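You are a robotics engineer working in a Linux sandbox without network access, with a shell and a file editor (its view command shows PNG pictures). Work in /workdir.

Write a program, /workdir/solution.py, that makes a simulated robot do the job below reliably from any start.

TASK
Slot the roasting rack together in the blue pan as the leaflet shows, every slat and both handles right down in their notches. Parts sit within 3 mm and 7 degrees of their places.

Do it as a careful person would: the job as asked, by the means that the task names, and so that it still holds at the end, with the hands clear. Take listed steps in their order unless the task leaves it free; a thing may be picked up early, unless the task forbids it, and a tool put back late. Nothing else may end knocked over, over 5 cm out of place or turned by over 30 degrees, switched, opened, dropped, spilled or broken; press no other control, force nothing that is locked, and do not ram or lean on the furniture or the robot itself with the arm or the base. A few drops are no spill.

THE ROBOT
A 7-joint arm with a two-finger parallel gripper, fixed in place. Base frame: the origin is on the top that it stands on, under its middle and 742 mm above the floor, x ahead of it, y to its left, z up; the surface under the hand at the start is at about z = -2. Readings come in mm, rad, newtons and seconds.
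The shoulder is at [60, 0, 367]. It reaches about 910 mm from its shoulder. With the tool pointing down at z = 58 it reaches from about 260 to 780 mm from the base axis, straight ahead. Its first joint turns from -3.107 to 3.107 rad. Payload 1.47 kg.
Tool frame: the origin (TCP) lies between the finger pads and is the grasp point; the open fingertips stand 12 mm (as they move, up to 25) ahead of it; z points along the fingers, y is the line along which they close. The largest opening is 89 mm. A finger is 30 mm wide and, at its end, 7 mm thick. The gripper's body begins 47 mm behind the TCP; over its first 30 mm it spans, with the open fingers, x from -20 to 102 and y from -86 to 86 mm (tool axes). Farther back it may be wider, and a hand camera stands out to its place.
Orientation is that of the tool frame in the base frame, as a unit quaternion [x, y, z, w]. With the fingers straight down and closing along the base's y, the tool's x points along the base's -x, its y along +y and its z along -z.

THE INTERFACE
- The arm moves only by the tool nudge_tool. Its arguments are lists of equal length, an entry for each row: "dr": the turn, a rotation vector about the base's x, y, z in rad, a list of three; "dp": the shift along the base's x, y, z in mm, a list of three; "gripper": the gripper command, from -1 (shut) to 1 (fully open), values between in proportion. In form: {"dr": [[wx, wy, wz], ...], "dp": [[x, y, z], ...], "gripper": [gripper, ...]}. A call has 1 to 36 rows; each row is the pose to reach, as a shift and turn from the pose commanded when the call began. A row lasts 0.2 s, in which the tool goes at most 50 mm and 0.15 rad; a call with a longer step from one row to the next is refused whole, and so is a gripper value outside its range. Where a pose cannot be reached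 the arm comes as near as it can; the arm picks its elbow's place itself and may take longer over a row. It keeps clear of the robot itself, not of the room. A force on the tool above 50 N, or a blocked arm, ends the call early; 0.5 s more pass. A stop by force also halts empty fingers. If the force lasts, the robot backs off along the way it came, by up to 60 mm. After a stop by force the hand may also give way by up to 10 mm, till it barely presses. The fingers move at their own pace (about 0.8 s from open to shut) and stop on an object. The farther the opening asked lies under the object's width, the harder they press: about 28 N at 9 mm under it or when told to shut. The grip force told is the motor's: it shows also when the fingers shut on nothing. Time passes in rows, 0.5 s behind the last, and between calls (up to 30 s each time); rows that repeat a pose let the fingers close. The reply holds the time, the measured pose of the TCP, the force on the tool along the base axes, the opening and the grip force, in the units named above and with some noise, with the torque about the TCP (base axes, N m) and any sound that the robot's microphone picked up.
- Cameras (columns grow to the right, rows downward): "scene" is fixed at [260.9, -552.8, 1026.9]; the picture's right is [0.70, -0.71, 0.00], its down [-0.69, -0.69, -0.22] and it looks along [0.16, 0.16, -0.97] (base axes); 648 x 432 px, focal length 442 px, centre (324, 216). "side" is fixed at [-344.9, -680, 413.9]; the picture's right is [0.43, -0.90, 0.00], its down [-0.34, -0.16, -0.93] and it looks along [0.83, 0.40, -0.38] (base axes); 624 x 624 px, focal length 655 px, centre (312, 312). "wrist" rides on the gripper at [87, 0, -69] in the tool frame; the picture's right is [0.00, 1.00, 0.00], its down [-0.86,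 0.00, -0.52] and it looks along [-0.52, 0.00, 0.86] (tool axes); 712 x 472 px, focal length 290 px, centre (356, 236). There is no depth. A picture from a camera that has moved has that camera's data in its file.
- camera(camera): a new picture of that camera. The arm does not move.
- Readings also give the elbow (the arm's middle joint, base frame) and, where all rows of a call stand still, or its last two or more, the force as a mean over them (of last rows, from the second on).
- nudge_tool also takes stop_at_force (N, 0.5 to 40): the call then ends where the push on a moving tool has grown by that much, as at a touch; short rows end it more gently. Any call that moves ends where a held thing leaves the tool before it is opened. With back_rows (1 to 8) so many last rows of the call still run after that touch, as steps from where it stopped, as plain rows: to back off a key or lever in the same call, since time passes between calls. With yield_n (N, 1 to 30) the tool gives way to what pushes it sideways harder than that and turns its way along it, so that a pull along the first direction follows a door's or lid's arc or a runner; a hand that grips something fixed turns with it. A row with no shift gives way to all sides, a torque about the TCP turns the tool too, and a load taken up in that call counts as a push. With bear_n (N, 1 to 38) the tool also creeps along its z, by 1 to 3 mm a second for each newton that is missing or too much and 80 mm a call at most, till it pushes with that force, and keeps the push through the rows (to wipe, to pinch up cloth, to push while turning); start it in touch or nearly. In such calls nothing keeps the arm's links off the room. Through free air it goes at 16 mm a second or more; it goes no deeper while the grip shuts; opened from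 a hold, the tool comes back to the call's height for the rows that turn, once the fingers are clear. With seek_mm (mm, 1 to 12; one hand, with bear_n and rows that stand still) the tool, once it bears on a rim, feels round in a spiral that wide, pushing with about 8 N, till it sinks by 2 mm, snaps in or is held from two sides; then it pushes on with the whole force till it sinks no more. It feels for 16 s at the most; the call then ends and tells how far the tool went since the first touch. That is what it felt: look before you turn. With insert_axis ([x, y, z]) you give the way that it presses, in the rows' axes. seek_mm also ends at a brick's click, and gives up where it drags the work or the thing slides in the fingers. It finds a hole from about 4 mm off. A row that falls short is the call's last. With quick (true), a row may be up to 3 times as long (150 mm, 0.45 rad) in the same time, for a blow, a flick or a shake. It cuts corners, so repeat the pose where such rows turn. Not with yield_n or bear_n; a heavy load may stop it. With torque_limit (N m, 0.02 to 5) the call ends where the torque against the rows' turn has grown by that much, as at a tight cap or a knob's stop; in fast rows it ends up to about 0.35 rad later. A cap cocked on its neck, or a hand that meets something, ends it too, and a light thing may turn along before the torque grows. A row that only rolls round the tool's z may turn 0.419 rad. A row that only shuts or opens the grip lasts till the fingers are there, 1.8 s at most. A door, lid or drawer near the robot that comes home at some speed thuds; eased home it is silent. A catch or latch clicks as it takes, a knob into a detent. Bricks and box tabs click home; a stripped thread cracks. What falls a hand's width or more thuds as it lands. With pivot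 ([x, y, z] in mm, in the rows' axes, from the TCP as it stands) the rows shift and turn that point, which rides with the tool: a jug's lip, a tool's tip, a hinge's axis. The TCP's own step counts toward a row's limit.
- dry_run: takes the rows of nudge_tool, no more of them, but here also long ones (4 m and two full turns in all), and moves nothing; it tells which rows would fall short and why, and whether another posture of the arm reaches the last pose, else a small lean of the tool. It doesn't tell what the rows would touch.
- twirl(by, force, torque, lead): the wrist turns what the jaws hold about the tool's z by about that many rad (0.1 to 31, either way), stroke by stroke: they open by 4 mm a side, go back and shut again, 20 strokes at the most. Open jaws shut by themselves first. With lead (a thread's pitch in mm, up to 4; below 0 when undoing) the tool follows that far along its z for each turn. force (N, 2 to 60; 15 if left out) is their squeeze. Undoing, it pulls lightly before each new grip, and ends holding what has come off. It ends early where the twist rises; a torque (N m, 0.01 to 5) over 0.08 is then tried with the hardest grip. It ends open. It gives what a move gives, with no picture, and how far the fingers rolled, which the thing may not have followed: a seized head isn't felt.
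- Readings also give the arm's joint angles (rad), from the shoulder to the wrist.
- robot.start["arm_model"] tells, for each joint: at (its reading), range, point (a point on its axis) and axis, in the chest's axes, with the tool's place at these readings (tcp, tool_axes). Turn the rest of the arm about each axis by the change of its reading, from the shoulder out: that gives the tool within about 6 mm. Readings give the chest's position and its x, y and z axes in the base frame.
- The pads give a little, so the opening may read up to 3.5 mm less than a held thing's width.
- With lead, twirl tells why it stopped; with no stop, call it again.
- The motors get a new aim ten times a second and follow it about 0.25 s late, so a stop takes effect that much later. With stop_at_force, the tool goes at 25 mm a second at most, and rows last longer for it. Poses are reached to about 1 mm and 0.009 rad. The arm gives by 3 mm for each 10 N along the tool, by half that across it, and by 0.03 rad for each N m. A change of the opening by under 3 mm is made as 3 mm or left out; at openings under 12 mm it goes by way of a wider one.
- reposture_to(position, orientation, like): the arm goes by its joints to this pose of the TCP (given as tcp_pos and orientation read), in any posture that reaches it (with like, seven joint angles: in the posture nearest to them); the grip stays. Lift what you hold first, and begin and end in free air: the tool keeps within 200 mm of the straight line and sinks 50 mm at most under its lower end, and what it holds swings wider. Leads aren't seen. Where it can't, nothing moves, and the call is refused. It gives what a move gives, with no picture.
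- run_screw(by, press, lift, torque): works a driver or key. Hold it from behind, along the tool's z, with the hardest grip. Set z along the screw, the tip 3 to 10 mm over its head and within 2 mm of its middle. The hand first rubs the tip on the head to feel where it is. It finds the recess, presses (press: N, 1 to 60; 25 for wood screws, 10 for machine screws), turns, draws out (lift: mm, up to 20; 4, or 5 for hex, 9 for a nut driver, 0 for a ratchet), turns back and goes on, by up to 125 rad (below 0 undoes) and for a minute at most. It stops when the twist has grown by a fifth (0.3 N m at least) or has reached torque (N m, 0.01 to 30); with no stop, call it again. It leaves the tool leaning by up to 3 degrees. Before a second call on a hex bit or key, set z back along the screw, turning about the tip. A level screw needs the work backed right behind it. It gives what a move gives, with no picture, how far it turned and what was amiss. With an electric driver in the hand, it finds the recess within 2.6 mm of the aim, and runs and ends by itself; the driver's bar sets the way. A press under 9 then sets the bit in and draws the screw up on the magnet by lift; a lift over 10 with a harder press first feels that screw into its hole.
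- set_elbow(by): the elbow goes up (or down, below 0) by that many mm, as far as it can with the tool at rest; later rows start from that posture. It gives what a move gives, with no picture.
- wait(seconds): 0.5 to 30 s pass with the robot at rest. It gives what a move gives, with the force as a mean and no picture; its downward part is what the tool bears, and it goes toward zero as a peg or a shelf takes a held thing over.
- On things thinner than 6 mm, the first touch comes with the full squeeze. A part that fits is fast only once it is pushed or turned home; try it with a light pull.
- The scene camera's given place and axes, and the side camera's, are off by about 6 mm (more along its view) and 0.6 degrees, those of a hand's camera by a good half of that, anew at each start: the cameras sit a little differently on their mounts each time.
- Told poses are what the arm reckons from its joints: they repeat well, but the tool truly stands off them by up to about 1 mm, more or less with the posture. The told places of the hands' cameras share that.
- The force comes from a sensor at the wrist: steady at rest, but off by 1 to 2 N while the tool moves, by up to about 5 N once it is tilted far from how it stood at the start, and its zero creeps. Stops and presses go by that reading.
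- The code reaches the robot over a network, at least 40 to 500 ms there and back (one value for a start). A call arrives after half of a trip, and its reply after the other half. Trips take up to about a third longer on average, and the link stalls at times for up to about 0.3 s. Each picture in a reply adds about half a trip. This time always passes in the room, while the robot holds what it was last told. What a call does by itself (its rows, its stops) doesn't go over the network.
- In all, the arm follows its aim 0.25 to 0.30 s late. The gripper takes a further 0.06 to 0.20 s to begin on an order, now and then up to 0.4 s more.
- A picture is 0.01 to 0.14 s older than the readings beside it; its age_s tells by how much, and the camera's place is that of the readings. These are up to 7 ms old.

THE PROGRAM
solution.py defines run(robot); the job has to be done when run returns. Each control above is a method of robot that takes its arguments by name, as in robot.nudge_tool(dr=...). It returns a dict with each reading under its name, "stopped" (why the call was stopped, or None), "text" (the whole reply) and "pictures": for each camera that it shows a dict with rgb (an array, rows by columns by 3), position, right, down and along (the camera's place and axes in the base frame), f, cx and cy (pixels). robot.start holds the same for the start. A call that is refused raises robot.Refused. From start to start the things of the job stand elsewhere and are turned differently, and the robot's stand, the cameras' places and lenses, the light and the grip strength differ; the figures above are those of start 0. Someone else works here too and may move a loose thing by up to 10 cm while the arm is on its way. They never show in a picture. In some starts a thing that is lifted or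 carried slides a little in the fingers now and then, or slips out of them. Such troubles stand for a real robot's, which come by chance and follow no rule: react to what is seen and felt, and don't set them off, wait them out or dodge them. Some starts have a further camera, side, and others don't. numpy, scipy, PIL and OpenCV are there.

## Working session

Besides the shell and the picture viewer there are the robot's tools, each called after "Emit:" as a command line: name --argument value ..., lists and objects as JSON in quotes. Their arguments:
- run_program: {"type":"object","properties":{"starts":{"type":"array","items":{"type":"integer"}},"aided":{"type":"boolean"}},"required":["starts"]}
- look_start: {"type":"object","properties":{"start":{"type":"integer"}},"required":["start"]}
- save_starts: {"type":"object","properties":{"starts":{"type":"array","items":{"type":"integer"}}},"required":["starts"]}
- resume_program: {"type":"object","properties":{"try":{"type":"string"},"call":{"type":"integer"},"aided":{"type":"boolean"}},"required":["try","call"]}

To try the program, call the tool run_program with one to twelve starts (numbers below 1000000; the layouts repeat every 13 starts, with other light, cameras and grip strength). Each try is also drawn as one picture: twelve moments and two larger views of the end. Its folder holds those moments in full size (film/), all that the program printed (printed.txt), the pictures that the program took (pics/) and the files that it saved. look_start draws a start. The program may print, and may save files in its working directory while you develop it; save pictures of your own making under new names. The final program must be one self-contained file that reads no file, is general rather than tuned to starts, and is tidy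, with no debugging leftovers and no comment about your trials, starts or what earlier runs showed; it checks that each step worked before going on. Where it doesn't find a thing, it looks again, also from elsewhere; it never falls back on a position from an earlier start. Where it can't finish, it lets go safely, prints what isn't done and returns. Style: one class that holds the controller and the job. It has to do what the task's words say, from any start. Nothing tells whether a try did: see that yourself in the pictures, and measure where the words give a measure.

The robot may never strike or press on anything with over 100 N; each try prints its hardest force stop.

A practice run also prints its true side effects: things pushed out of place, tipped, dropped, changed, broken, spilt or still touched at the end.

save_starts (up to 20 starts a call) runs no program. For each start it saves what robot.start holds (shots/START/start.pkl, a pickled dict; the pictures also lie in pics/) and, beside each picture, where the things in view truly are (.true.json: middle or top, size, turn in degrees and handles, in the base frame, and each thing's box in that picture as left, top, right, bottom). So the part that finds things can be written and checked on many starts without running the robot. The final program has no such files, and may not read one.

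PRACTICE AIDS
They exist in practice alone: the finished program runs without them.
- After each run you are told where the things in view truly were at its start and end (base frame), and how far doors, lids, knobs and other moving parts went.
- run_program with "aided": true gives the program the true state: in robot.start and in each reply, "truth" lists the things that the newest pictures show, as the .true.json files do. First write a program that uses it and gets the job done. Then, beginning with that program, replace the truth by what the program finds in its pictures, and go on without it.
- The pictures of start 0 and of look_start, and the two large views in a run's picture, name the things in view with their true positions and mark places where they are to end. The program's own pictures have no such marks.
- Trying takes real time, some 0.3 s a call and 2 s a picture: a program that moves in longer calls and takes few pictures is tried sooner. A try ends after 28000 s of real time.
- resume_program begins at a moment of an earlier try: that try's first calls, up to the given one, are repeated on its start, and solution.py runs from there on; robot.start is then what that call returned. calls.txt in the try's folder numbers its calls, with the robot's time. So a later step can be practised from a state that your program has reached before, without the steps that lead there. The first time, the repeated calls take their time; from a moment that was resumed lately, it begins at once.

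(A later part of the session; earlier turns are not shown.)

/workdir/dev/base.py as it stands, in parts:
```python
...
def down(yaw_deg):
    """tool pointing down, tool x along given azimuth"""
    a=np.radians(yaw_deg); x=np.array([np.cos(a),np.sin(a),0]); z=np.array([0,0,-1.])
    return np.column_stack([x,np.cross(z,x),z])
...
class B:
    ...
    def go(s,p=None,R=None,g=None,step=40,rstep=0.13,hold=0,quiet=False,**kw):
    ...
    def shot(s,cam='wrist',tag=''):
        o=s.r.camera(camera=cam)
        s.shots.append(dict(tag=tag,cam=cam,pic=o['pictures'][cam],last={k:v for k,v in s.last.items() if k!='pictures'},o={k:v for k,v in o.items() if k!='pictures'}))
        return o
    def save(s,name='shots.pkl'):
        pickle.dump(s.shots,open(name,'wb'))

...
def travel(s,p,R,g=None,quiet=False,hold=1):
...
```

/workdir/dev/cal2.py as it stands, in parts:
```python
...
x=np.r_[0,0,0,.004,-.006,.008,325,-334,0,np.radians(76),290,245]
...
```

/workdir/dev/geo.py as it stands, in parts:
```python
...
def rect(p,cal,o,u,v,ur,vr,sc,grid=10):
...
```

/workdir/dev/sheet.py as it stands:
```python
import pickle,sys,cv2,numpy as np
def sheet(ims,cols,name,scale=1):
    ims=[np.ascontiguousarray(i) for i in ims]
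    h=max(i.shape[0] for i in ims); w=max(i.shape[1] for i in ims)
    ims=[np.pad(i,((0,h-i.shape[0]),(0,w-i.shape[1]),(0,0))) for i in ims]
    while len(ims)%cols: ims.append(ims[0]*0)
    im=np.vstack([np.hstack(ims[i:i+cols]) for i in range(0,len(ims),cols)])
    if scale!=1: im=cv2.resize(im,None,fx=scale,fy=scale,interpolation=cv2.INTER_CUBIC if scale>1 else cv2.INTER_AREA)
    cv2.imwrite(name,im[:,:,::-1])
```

View /workdir/v/a.png

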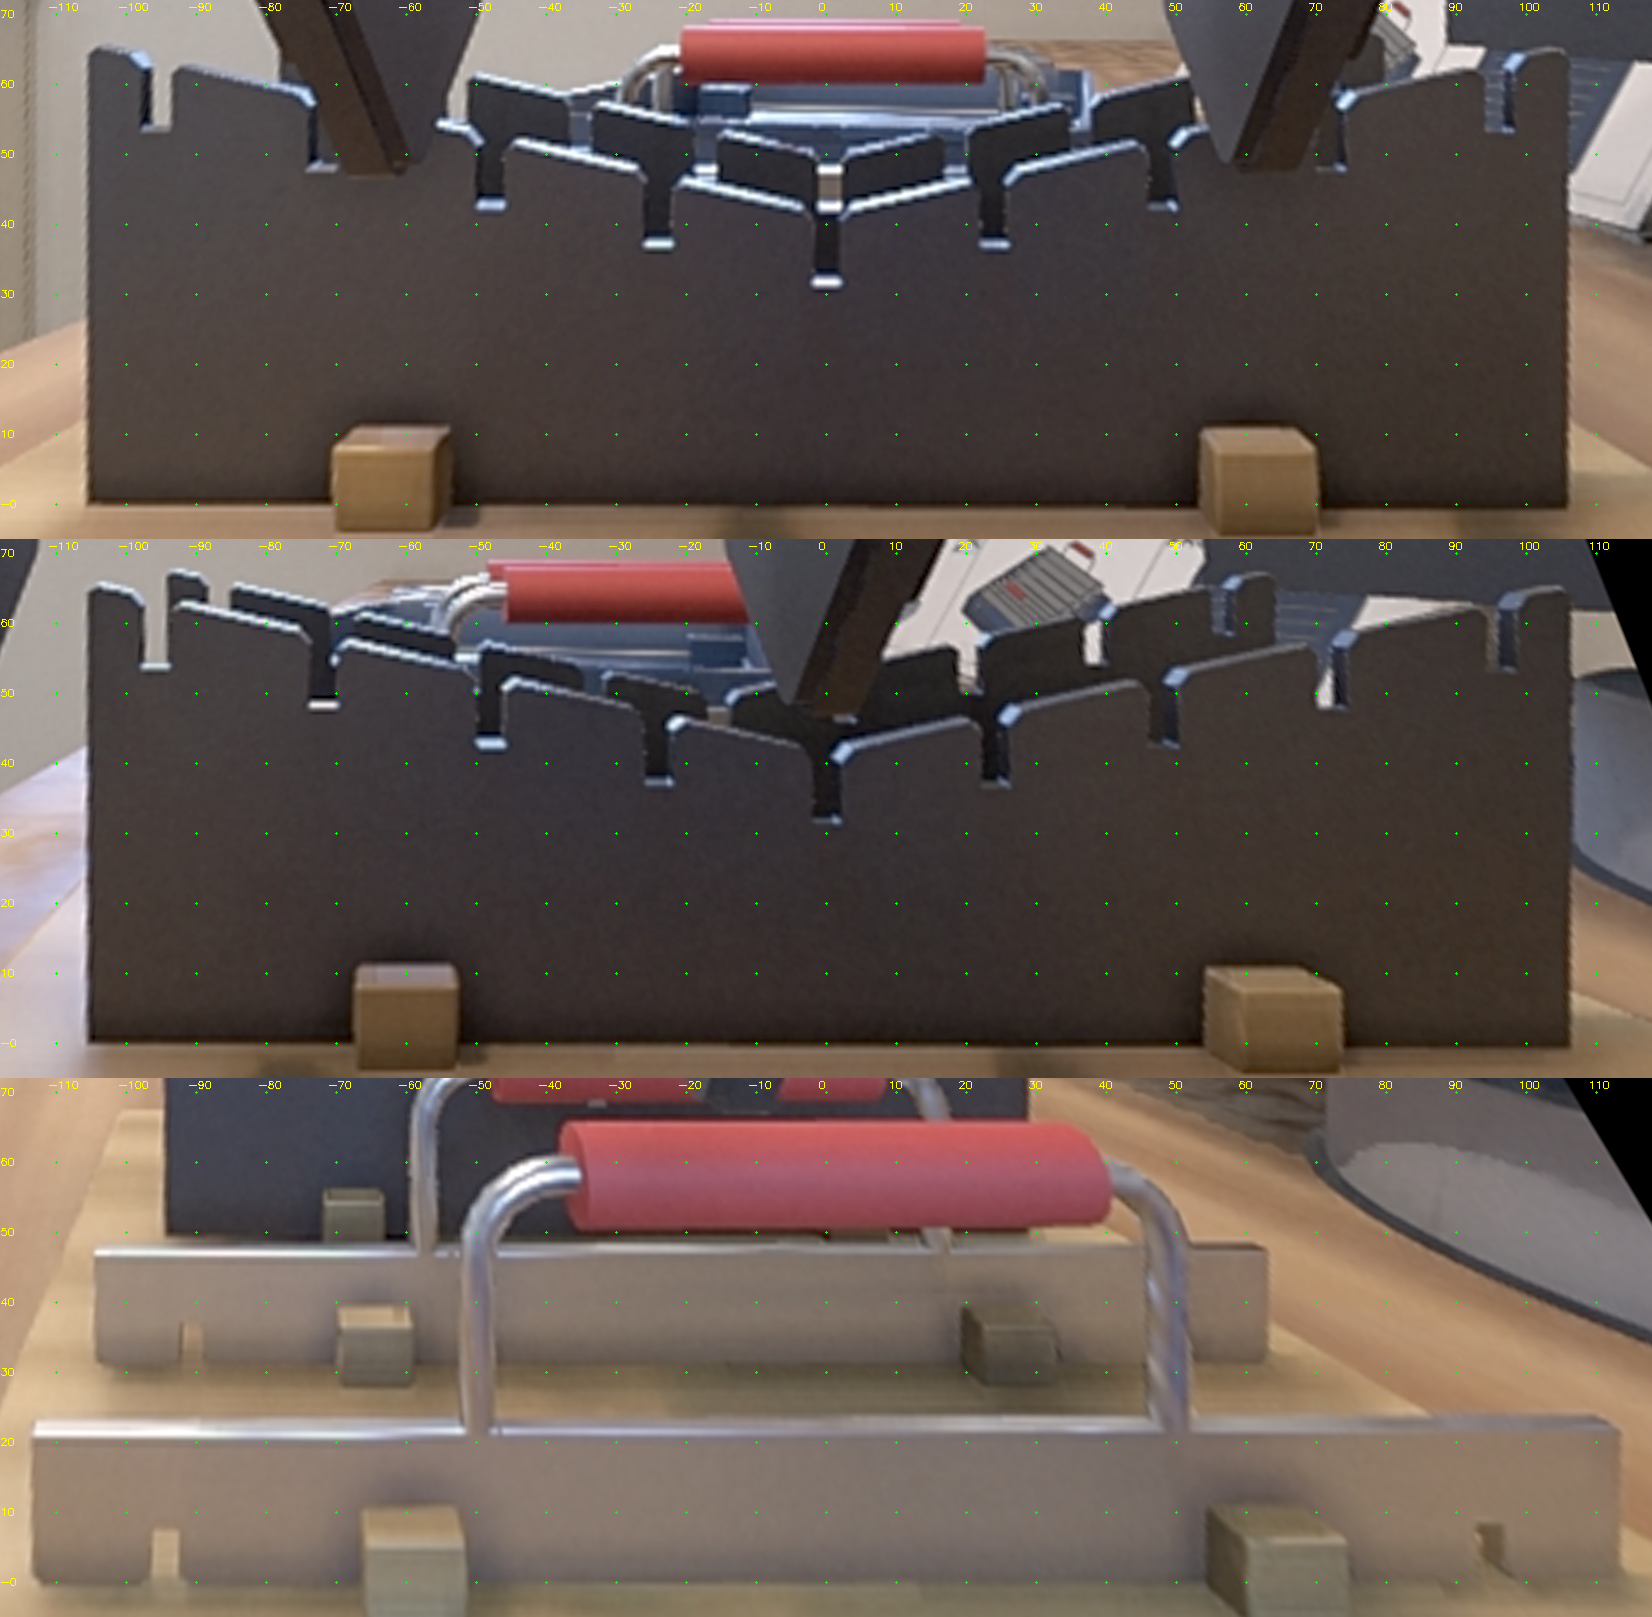

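```bash
cd /workdir
cat > dev/t.py <<'EOF'
from geo import *
S=pickle.load(open('runs/003_start2/shots.pkl','rb')); x=np.load('dev/x2.npy')
a=x[9]; u=np.array([np.cos(a),np.sin(a),0]); v=np.array([-u[1],u[0],0]); o=x[6:9]
ims=[]
for z in (24,):
  for i,sx in ((10,1),(14,1),(11,-1),(13,-1),(17,-1)):
    ims.append(rect(S[i]['pic'],x,o+[0,0,z],u*sx,-v,(78,112),(72,128),9,5))
a=np.radians(175); u=np.array([np.cos(a),np.sin(a),0]); v=np.array([-u[1],u[0],0])
ims.append(rect(S[17]['pic'],x,[283,-555,20],v,-u,(-17,17),(40,96),9,5))
ims.append(rect(S[17]['pic'],x,[283,-555,34],v,-u,(-17,17),(80,136),9,5))
ims.append(rect(S[19]['pic'],x,[283,-553.5,12],-u,[0,0,1],(82,116),(-15,30),9,5))
ims.append(cv2.resize(S[22]['pic']['rgb'][0:60,520:670],None,fx=2,fy=2,interpolation=cv2.INTER_CUBIC))
ims.append(cv2.resize((255*(S[28]['pic']['rgb'][250:370,320:396]/255.)**.5).astype(np.uint8),None,fx=4,fy=4,interpolation=cv2.INTER_CUBIC))
sheet(ims,5,'v/a.png')
EOF
python3 dev/t.py
```

```text
(no output)
```

View /workdir/v/a.png

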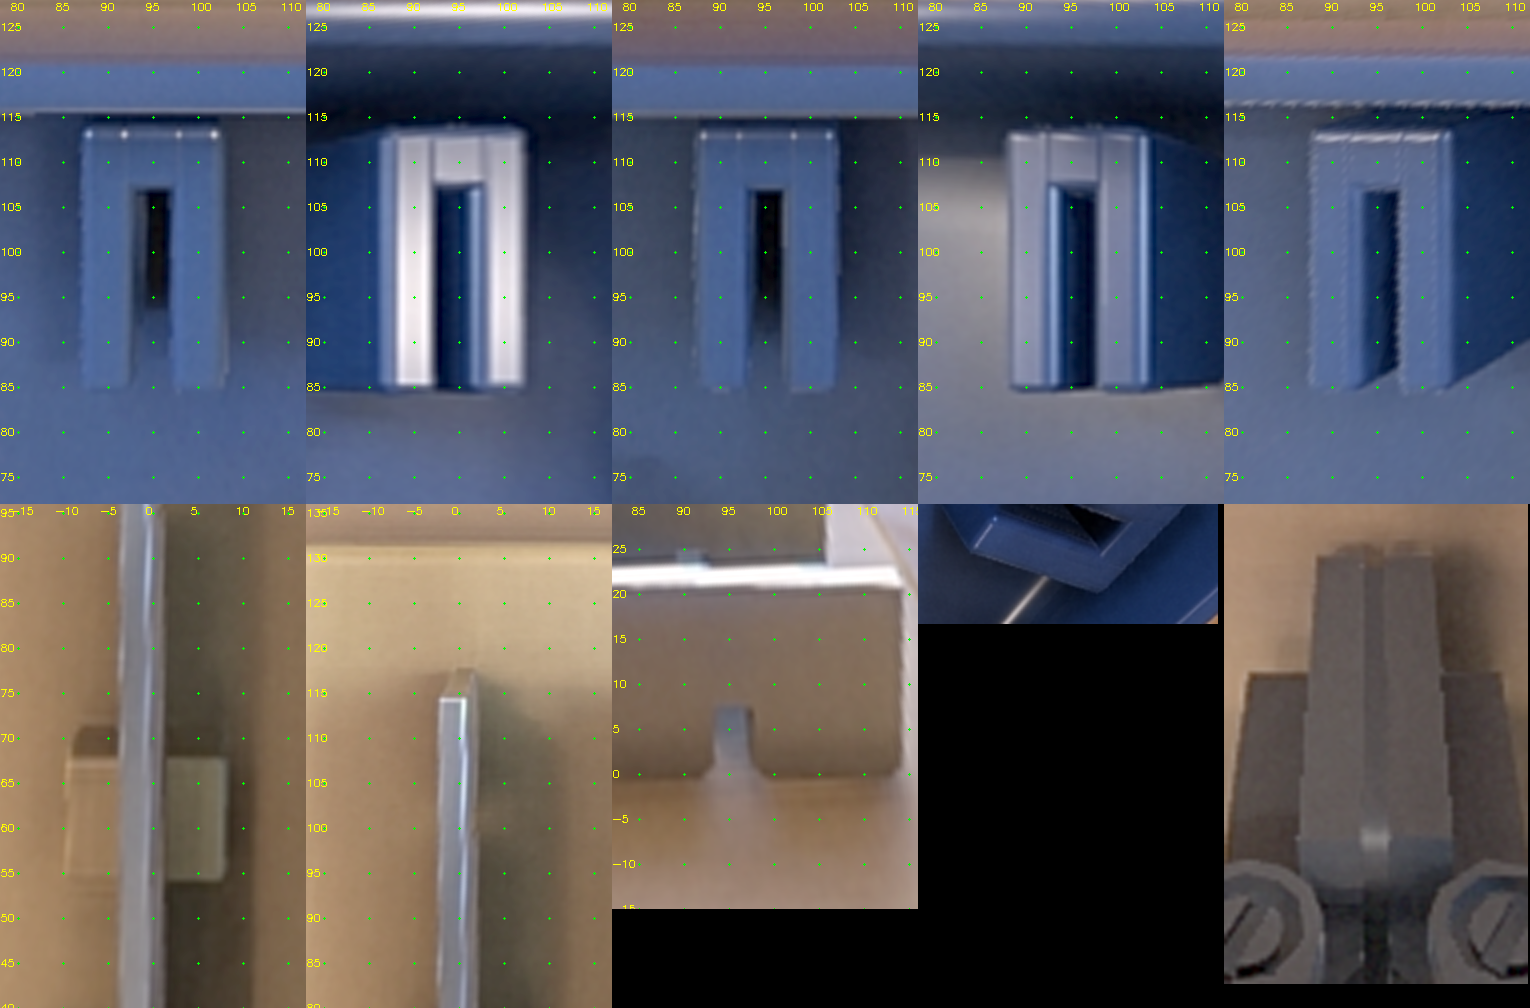

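Emit:
save_starts --starts '[13,14,15,16,17,18,19,20,21,22,23,24,25,26,27,28,29,30,31,32]'

```text
shots/13: start.pkl, pics/000_scene.true.json, pics/000_wrist.true.json, pics/000_side.true.json
shots/14: start.pkl, pics/000_scene.true.json, pics/000_wrist.true.json, pics/000_side.true.json
shots/15: start.pkl, pics/000_scene.true.json, pics/000_wrist.true.json, pics/000_side.true.json
start 16: the simulator could not run this start; take another
shots/17: start.pkl, pics/000_scene.true.json, pics/000_wrist.true.json, pics/000_side.true.json
shots/18: start.pkl, pics/000_scene.true.json, pics/000_wrist.true.json, pics/000_side.true.json
shots/19: start.pkl, pics/000_scene.true.json, pics/000_wrist.true.json, pics/000_side.true.json
shots/20: start.pkl, pics/000_scene.true.json, pics/000_wrist.true.json, pics/000_side.true.json
shots/21: start.pkl, pics/000_scene.true.json, pics/000_wrist.true.json, pics/000_side.true.json
shots/22: start.pkl, pics/000_scene.true.json, pics/000_wrist.true.json, pics/000_side.true.json
shots/23: start.pkl, pics/000_scene.true.json, pics/000_wrist.true.json, pics/000_side.true.json
shots/24: start.pkl, pics/000_scene.true.json, pics/000_wrist.true.json, pics/000_side.true.json
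shots/25: start.pkl, pics/000_scene.true.json, pics/000_wrist.true.json, pics/000_side.true.json
shots/26: start.pkl, pics/000_scene.true.json, pics/000_wrist.true.json, pics/000_side.true.json
shots/27: start.pkl, pics/000_scene.true.json, pics/000_wrist.true.json, pics/000_side.true.json
shots/28: start.pkl, pics/000_scene.true.json, pics/000_wrist.true.json, pics/000_side.true.json
shots/29: start.pkl, pics/000_scene.true.json, pics/000_wrist.true.json, pics/000_side.true.json
shots/30: start.pkl, pics/000_scene.true.json, pics/000_wrist.true.json, pics/000_side.true.json
shots/31: start.pkl, pics/000_scene.true.json, pics/000_wrist.true.json, pics/000_side.true.json
shots/32: start.pkl, pics/000_scene.true.json, pics/000_wrist.true.json, pics/000_side.true.json
```

```bash
cd /workdir
cat > dev/t.py <<'EOF'
from geo import *
import json,glob
for s in range(33):
    d=pickle.load(open(f'shots/{s}/start.pkl','rb'))
    t=[t for f in glob.glob(f'shots/{s}/pics/*.true.json') for t in json.load(open(f))['things'] if 'pan' in t['name']][0]
    if s%13 in (0,1,5,9): print(s%13,s,t['centre'],t['yaw'],d['tcp_pos'],list(d['pictures']),d['pictures']['scene']['position'],d['pictures']['scene']['f'],d['pictures']['wrist']['f'])
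ims=[]
for s in (13,14,19,20,21,22):
    d=pickle.load(open(f'shots/{s}/start.pkl','rb'))
    im=rect(d['pictures']['scene'],np.zeros(6),[0,0,10],[1,0,0],[0,1,0],(-300,1100),(-1000,500) if s not in (19,22) else (-400,1100),.4,100)
    y0=500 if s not in (19,22) else 1100
    for r in (220,700): cv2.circle(im,(int(360*.4),int(y0*.4)),int(r*.4),(255,0,255),1)
    ims.append(im)
sheet(ims,3,'v/a.png')
ims=[]
for s in (1,2,4,5,7):
    d=pickle.load(open(f'shots/{s}/start.pkl','rb'))
    ims.append(rect(d['pictures']['scene'],np.zeros(6),[0,0,100],[1,0,0],[0,1,0],(-250,250),(-200,200),.7,50))
sheet(ims,5,'v/b.png')
EOF
python3 dev/t.py | sort -n
```

```text
0 0 [456.0, -351.0, 16.0] -10.0 [455.0, 23.0, 314.4] ['scene', 'wrist', 'side'] [ 260.9 -552.8 1026.9] 442.5 289.6
0 13 [456.0, -351.0, 10.0] -10.0 [161.2, -482.1, 282.2] ['scene', 'wrist', 'side'] [ 557.3 -637.1 1010.1] 573.5 289.6
1 1 [280.0, -357.0, 13.0] 95.0 [332.7, -399.5, 287.0] ['scene', 'wrist', 'side'] [ 704.  -359.5 1004. ] 593.5 289.6
1 14 [279.0, -357.0, 11.0] 95.0 [329.5, -255.6, 295.9] ['scene', 'wrist', 'side'] [ 555.5 -633.7 1004.7] 447.2 289.6
5 5 [486.0, -314.0, 17.0] -75.0 [458.1, -67.8, 322.4] ['scene', 'wrist', 'side'] [ 642.2 -774.3 1326.5] 593.5 289.6
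9 9 [217.0, 526.0, 18.0] 91.0 [277.9, 434.4, 324.6] ['scene', 'wrist', 'side'] [ 436.9  528.5 1072.1] 593.5 289.6Traceback (most recent call last):
  File "/workdir/dev/t.py", line 4, in <module>
    d=pickle.load(open(f'shots/{s}/start.pkl','rb'))
                  ~~~~^^^^^^^^^^^^^^^^^^^^^^^^^^^^^
FileNotFoundError: [Errno 2] No such file or directory: 'shots/16/start.pkl'
```

View /workdir/v/a.png

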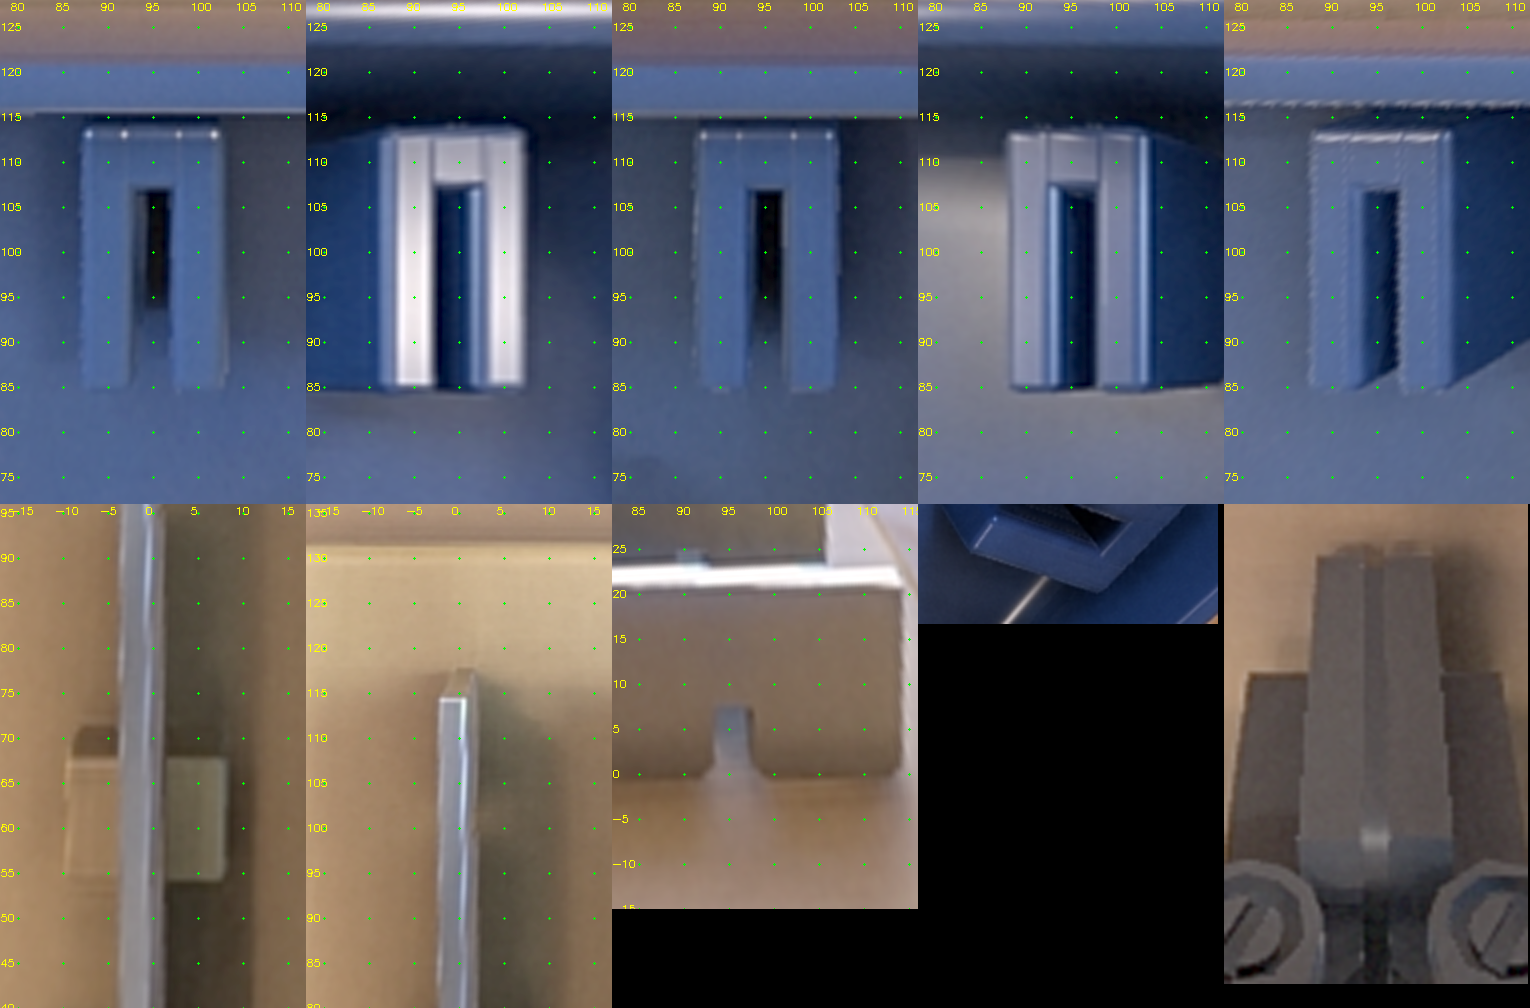

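View /workdir/v/b.png

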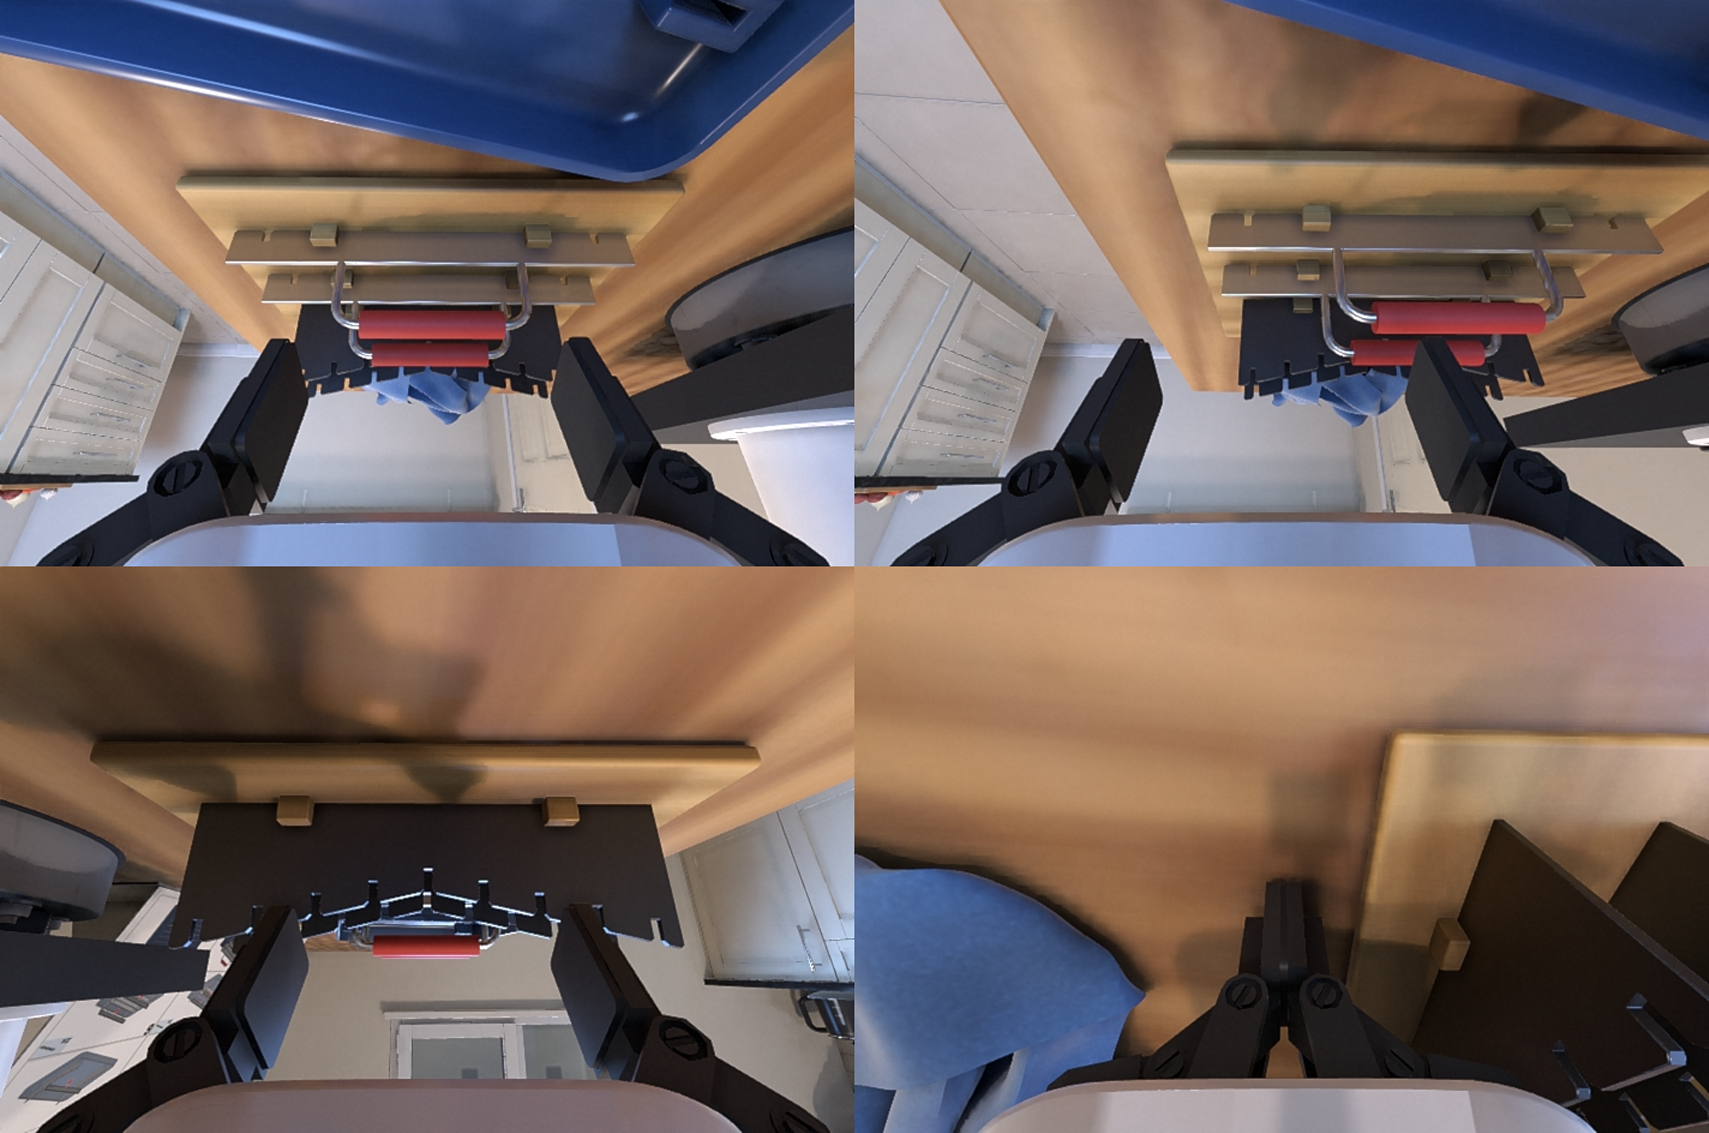

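```bash
cd /workdir; rm v/*.png; sed -i 's/for s in range(33):/for s in [k for k in range(33) if k!=16]:/' dev/t.py; python3 dev/t.py | sort -n
```

```text
0 0 [456.0, -351.0, 16.0] -10.0 [455.0, 23.0, 314.4] ['scene', 'wrist', 'side'] [ 260.9 -552.8 1026.9] 442.5 289.6
0 13 [456.0, -351.0, 10.0] -10.0 [161.2, -482.1, 282.2] ['scene', 'wrist', 'side'] [ 557.3 -637.1 1010.1] 573.5 289.6
0 26 [456.0, -351.0, 12.0] -10.0 [447.1, -278.8, 275.0] ['scene', 'wrist', 'side'] [ 328.6 -610.3 1024.2] 546.0 289.6
1 1 [280.0, -357.0, 13.0] 95.0 [332.7, -399.5, 287.0] ['scene', 'wrist', 'side'] [ 704.  -359.5 1004. ] 593.5 289.6
1 14 [279.0, -357.0, 11.0] 95.0 [329.5, -255.6, 295.9] ['scene', 'wrist', 'side'] [ 555.5 -633.7 1004.7] 447.2 289.6
1 27 [279.0, -357.0, 11.0] 95.0 [-19.2, -369.1, 316.1] ['scene', 'wrist', 'side'] [ 313.1 -418.8 1080.7] 469.8 289.6
5 18 [486.0, -314.0, 8.0] -75.0 [374.7, -338.0, 291.3] ['scene', 'wrist', 'side'] [ 540.6 -590.7 1038.6] 593.5 289.6
5 31 [486.0, -314.0, 12.0] -75.0 [76.4, -453.8, 273.0] ['scene', 'wrist', 'side'] [ 571.6 -561.9 1046.2] 545.6 289.6
5 5 [486.0, -314.0, 17.0] -75.0 [458.1, -67.8, 322.4] ['scene', 'wrist', 'side'] [ 642.2 -774.3 1326.5] 593.5 289.6
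9 22 [217.0, 526.0, 11.0] 91.0 [439.8, 302.6, 311.5] ['scene', 'wrist', 'side'] [ 451.7  690.3 1047.7] 470.9 289.6
9 9 [217.0, 526.0, 18.0] 91.0 [277.9, 434.4, 324.6] ['scene', 'wrist', 'side'] [ 436.9  528.5 1072.1] 593.5 289.6
```

View /workdir/v/a.png

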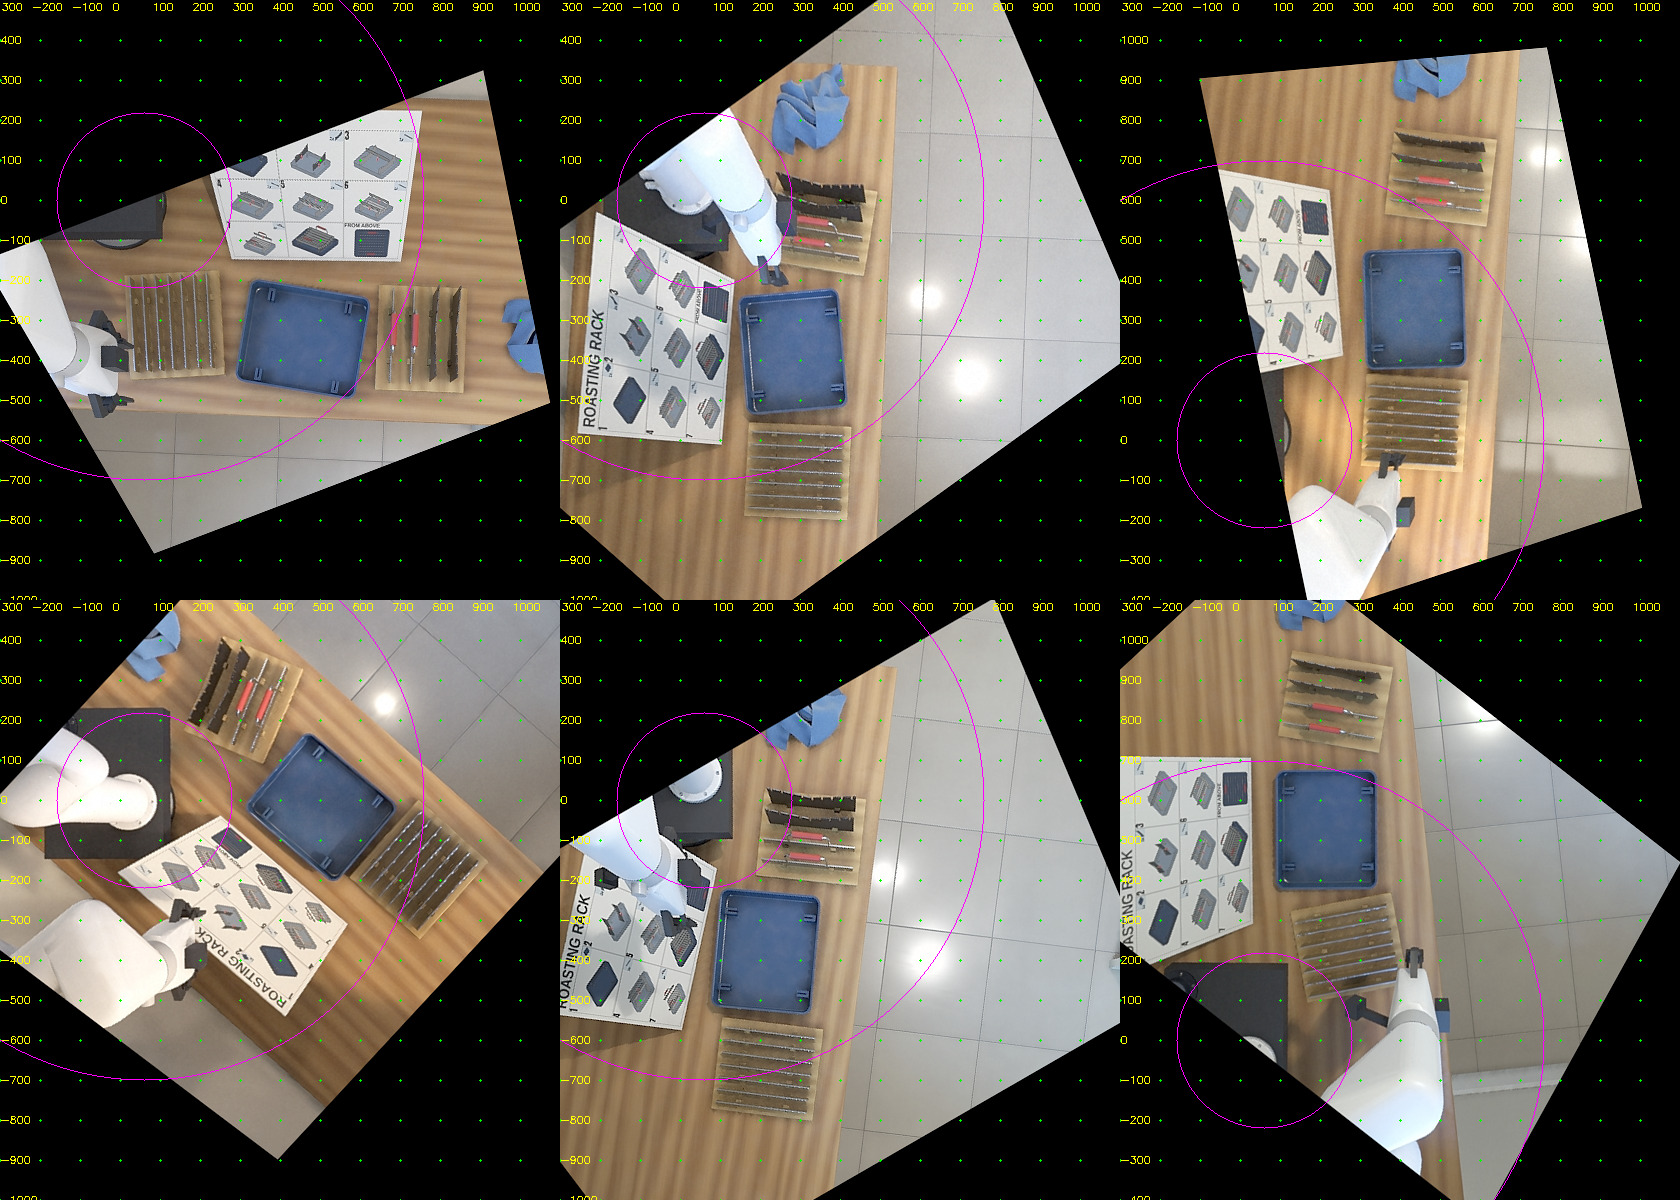

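View /workdir/v/b.png

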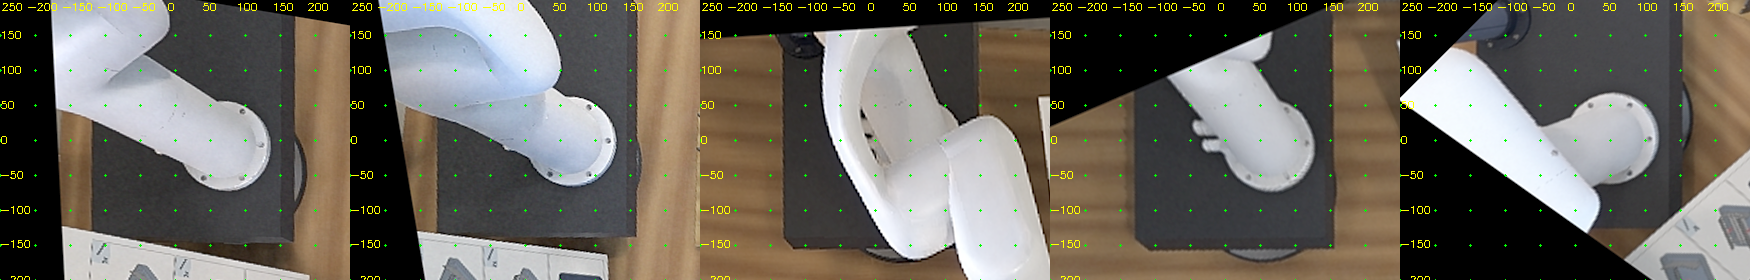

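```bash
cd /workdir
cat > dev/e3.py <<'EOF'
def run(robot):
    b=B(robot)
    def tr(name):
        o=b.r.camera(camera='scene')
        for t in o['truth']:
            if any(n in t['name'] for n in name): print('   T',t['name'],t['centre'],t['yaw'],t['tilt'])
    def U(a): return np.array([np.cos(np.radians(a)),np.sin(np.radians(a)),0])
    Z=np.array([0,0,1.]); G=lambda w:w/44.5-1
    pan=np.array([325.2,-333.9,0]); py=75.54
    def job(c,az,off,zg,op,dst,daz,zs,zh,tag):
        p=np.array([c[0],c[1],12+zg])+U(az)*off
        b.travel([p[0],p[1],175],down(az),g=G(op),quiet=True); b.go(p+Z*60,hold=1); b.shot(tag=tag+'look')
        b.go(p,step=15,hold=1); b.go(g=-1,hold=2); b.shot(tag=tag+'grip')
        b.go(p+Z*20,step=5); b.go([p[0],p[1],175],hold=3)
        q=dst+U(daz)*off+Z*(zs+zg)
        b.travel([q[0],q[1],175],down(daz),quiet=True); b.go(q+Z*zh,hold=3); b.shot(tag=tag+'hover')
        print('seat',q)
        b.go(q-Z*4,step=2,stop_at_force=8); b.go(hold=2); b.go(b.p-Z*3,step=1,hold=3); b.shot(tag=tag+'in')
        b.go(b.p+Z*2,hold=3)
        b.go(g=G(op-5),hold=1); b.go(b.p+Z*60,step=15,hold=1,quiet=True); b.shot(tag=tag+'after'); b.go([b.p[0],b.p[1],175],quiet=True)
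    b.travel([325,-334,320],down(0),g=-1)
    b.go([325,-334,40]); b.go([325,-334,20],step=1,stop_at_force=3); b.go(hold=2); b.go(b.p-Z*2,hold=3); b.go([325,-334,175])
    job((336,-2),-1,24,44,24,pan+U(py)*95,py-90,3,28,'p0')
    job((337,48),-1,24,44,24,pan-U(py)*95,py-90,3,28,'p1')
    job((283.4,-554.6),-5,30,33,19,pan,py-180,27,26,'s0')
    job((280.7,-585.4),-5,30,33,19,pan+U(py-90)*24,py-180,32.4,26,'s1')
    job((334,-102),-1,20,70,34,pan+U(py-90)*96,py-180,48.7,26,'h0')
    b.travel([400,100,200],down(0)); tr(['pan','plate','handle','slat'])
    b.save()
EOF
cat dev/base.py dev/e3.py > solution.py
```

```text
(no output)
```

Emit:
run_program --starts '[2]' --aided true

```text
start 2: the program ran to its end; ended at 159 s after 108 calls; force stops 0; side effects: none; picture: runs/005_start2/film.png
truly, at the start (base frame, mm): blue roasting pan middle [325.0, -334.0, 18.0], turned 76.0 degrees; notched plate middle [336.0, -2.0, 45.0], turned 179.0 degrees; notched plate middle [337.0, 48.0, 45.0], turned 179.0 degrees; red lifting handle middle [334.0, -102.0, 44.0], turned 179.0 degrees; steel slat middle [267.0, -740.0, 23.0], turned 175.0 degrees; steel slat middle [269.0, -709.0, 23.0], turned 175.0 degrees; steel slat middle [272.0, -678.0, 23.0], turned 175.0 degrees; steel slat middle [275.0, -647.0, 23.0], turned 175.0 degrees; steel slat middle [278.0, -616.0, 23.0], turned 175.0 degrees; steel slat middle [281.0, -585.0, 23.0], turned 175.0 degrees; steel slat middle [283.0, -555.0, 23.0], turned 175.0 degrees; red lifting handle middle [335.0, -52.0, 44.0], turned 179.0 degrees; rack leaflet middle [-23.0, -361.0, 132.0], turned 93.0 degrees; slat board middle [275.0, -647.0, 10.0], turned 85.0 degrees
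truly, at the end (base frame, mm): blue roasting pan middle [325.0, -334.0, 18.0], turned 76.0 degrees; notched plate middle [349.0, -242.0, 37.0], turned 166.0 degrees; notched plate middle [302.0, -426.0, 37.0], turned 166.0 degrees; red lifting handle middle [420.0, -358.0, 82.0], turned 76.0 degrees; steel slat middle [267.0, -740.0, 23.0], turned 175.0 degrees; steel slat middle [270.0, -709.0, 23.0], turned 175.0 degrees; steel slat middle [272.0, -678.0, 23.0], turned 175.0 degrees; steel slat middle [275.0, -647.0, 23.0], turned 175.0 degrees; steel slat middle [278.0, -616.0, 23.0], turned 175.0 degrees; steel slat middle [348.0, -340.0, 44.0], turned 75.0 degrees; steel slat middle [325.0, -334.0, 39.0], turned 76.0 degrees; red lifting handle middle [335.0, -52.0, 44.0], turned 179.0 degrees; plate board middle [335.0, -27.0, 12.0], turned 89.0 degrees; blue napkin middle [341.0, 266.0, 19.0], its own corners [[296.0, 164.0, 0.0], [252.0, 281.0, 1.0], [436.0, 338.0, 1.0], [358.0, 274.0, 44.0]], 24% lying open
, 0.19, -0.131] t 135.2 None
go [ 354.  -102.3  102. ] err [-0.4   1.55  0.2 ] [ 0.11 -0.46 -0.15] F [0.1, 0.1, -1.8] T [-0.01, -0.01, 0.0] op 13.6 27.3 q [-0.81, 0.051, 0.457, 2.822, -0.066, 0.267, -0.267] t 136.7 None
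go [ 354.  -102.3  175. ] err [0.1  1.35 0.2 ] [-0.   -0.34 -0.26] F [-0.1, 0.1, -1.9] T [-0.01, -0.04, 0.0] op 13.6 27.8 q [-0.756, -0.271, 0.461, 2.798, 0.216, 0.593, -0.466] t 138.3 None
go [ 413.2 -377.2  144.7] err [-0.36  1.74  0.1 ] [-0.62  0.24 -0.33] F [0.3, -0.3, -1.9] T [0.01, 0.06, 0.01] op 13.6 28.3 q [-1.011, 0.426, 0.202, 2.059, -0.152, 0.665, 1.122] t 143.3 None
seat [ 413.16485048 -377.23803271  118.7       ]
go [ 413.2 -377.2  114.7] err [ 0.84  0.34 10.3 ] [-0.94  0.28 -0.49] F [1.0, -0.2, 0.0] T [-0.17, 0.05, -0.08] op 13.6 27.9 q [-0.991, 0.471, 0.182, 2.058, -0.169, 0.618, 1.141] t 146.7 stopped in row 13: the force on the tool changed by as much as was asked; the commanded pose now lies on the row's line, as far along as the tool got
go [ 414.  -376.9  125. ] err [-0.6  0.7  0.4] [ 0.35 -0.46 -0.16] F [2.0, -0.2, -0.4] T [-0.18, 0.0, -0.06] op 13.6 28.2 q [-1.002, 0.468, 0.188, 2.065, -0.157, 0.613, 1.131] t 147.9 None
go [ 414.  -376.9  122. ] err [-0.6  0.   2.9] [ 0.14 -0.18 -0.16] F [-0.3, 0.4, 5.5] T [-0.2, 0.13, -0.04] op 13.6 28.1 q [-0.997, 0.469, 0.183, 2.063, -0.162, 0.613, 1.136] t 149.7 None
go [ 414.  -376.9  124. ] err [-0.6  0.7  0.9] [ 0.12 -0.34 -0.16] F [0.9, -0.3, 2.6] T [-0.18, 0.06, -0.04] op 13.6 27.3 q [-0.997, 0.468, 0.185, 2.066, -0.162, 0.611, 1.134] t 151.2 None
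go [ 414.  -376.9  124. ] err [-0.7  0.7 -0.2] [ 0.62 -0.24  0.41] F [0.1, -0.1, 0.0] T [0.01, 0.03, 0.0] op 28.9 0.0 q [-1.002, 0.475, 0.19, 2.058, -0.157, 0.62, 1.121] t 152.6 None
tr [400. 100. 200.] err [-1.3  0.6  0.3] [0.23 0.57 0.23] F [-0.1, -0.2, -0.3] q [-0.464, -0.225, 0.766, 2.62, 0.25, 0.71, 0.094] t 158.7 None
   T blue roasting pan [325.0, -334.0, 18.0] 76.0 0
   T notched plate [349.0, -242.0, 37.0] 166.0 0
   T notched plate [302.0, -426.0, 37.0] 166.0 0
   T red lifting handle [420.0, -358.0, 82.0] 76.0 7
   T steel slat [267.0, -740.0, 23.0] 175.0 0
   T steel slat [270.0, -709.0, 23.0] 175.0 0
   T steel slat [272.0, -678.0, 23.0] 175.0 0
   T steel slat [275.0, -647.0, 23.0] 175.0 0
   T steel slat [278.0, -616.0, 23.0] 175.0 0
   T steel slat [348.0, -340.0, 44.0] 75.0 0
   T steel slat [325.0, -334.0, 39.0] 76.0 0
   T red lifting handle [335.0, -52.0, 44.0] 179.0 0
   T plate board [335.0, -27.0, 12.0] 89.0 0
```

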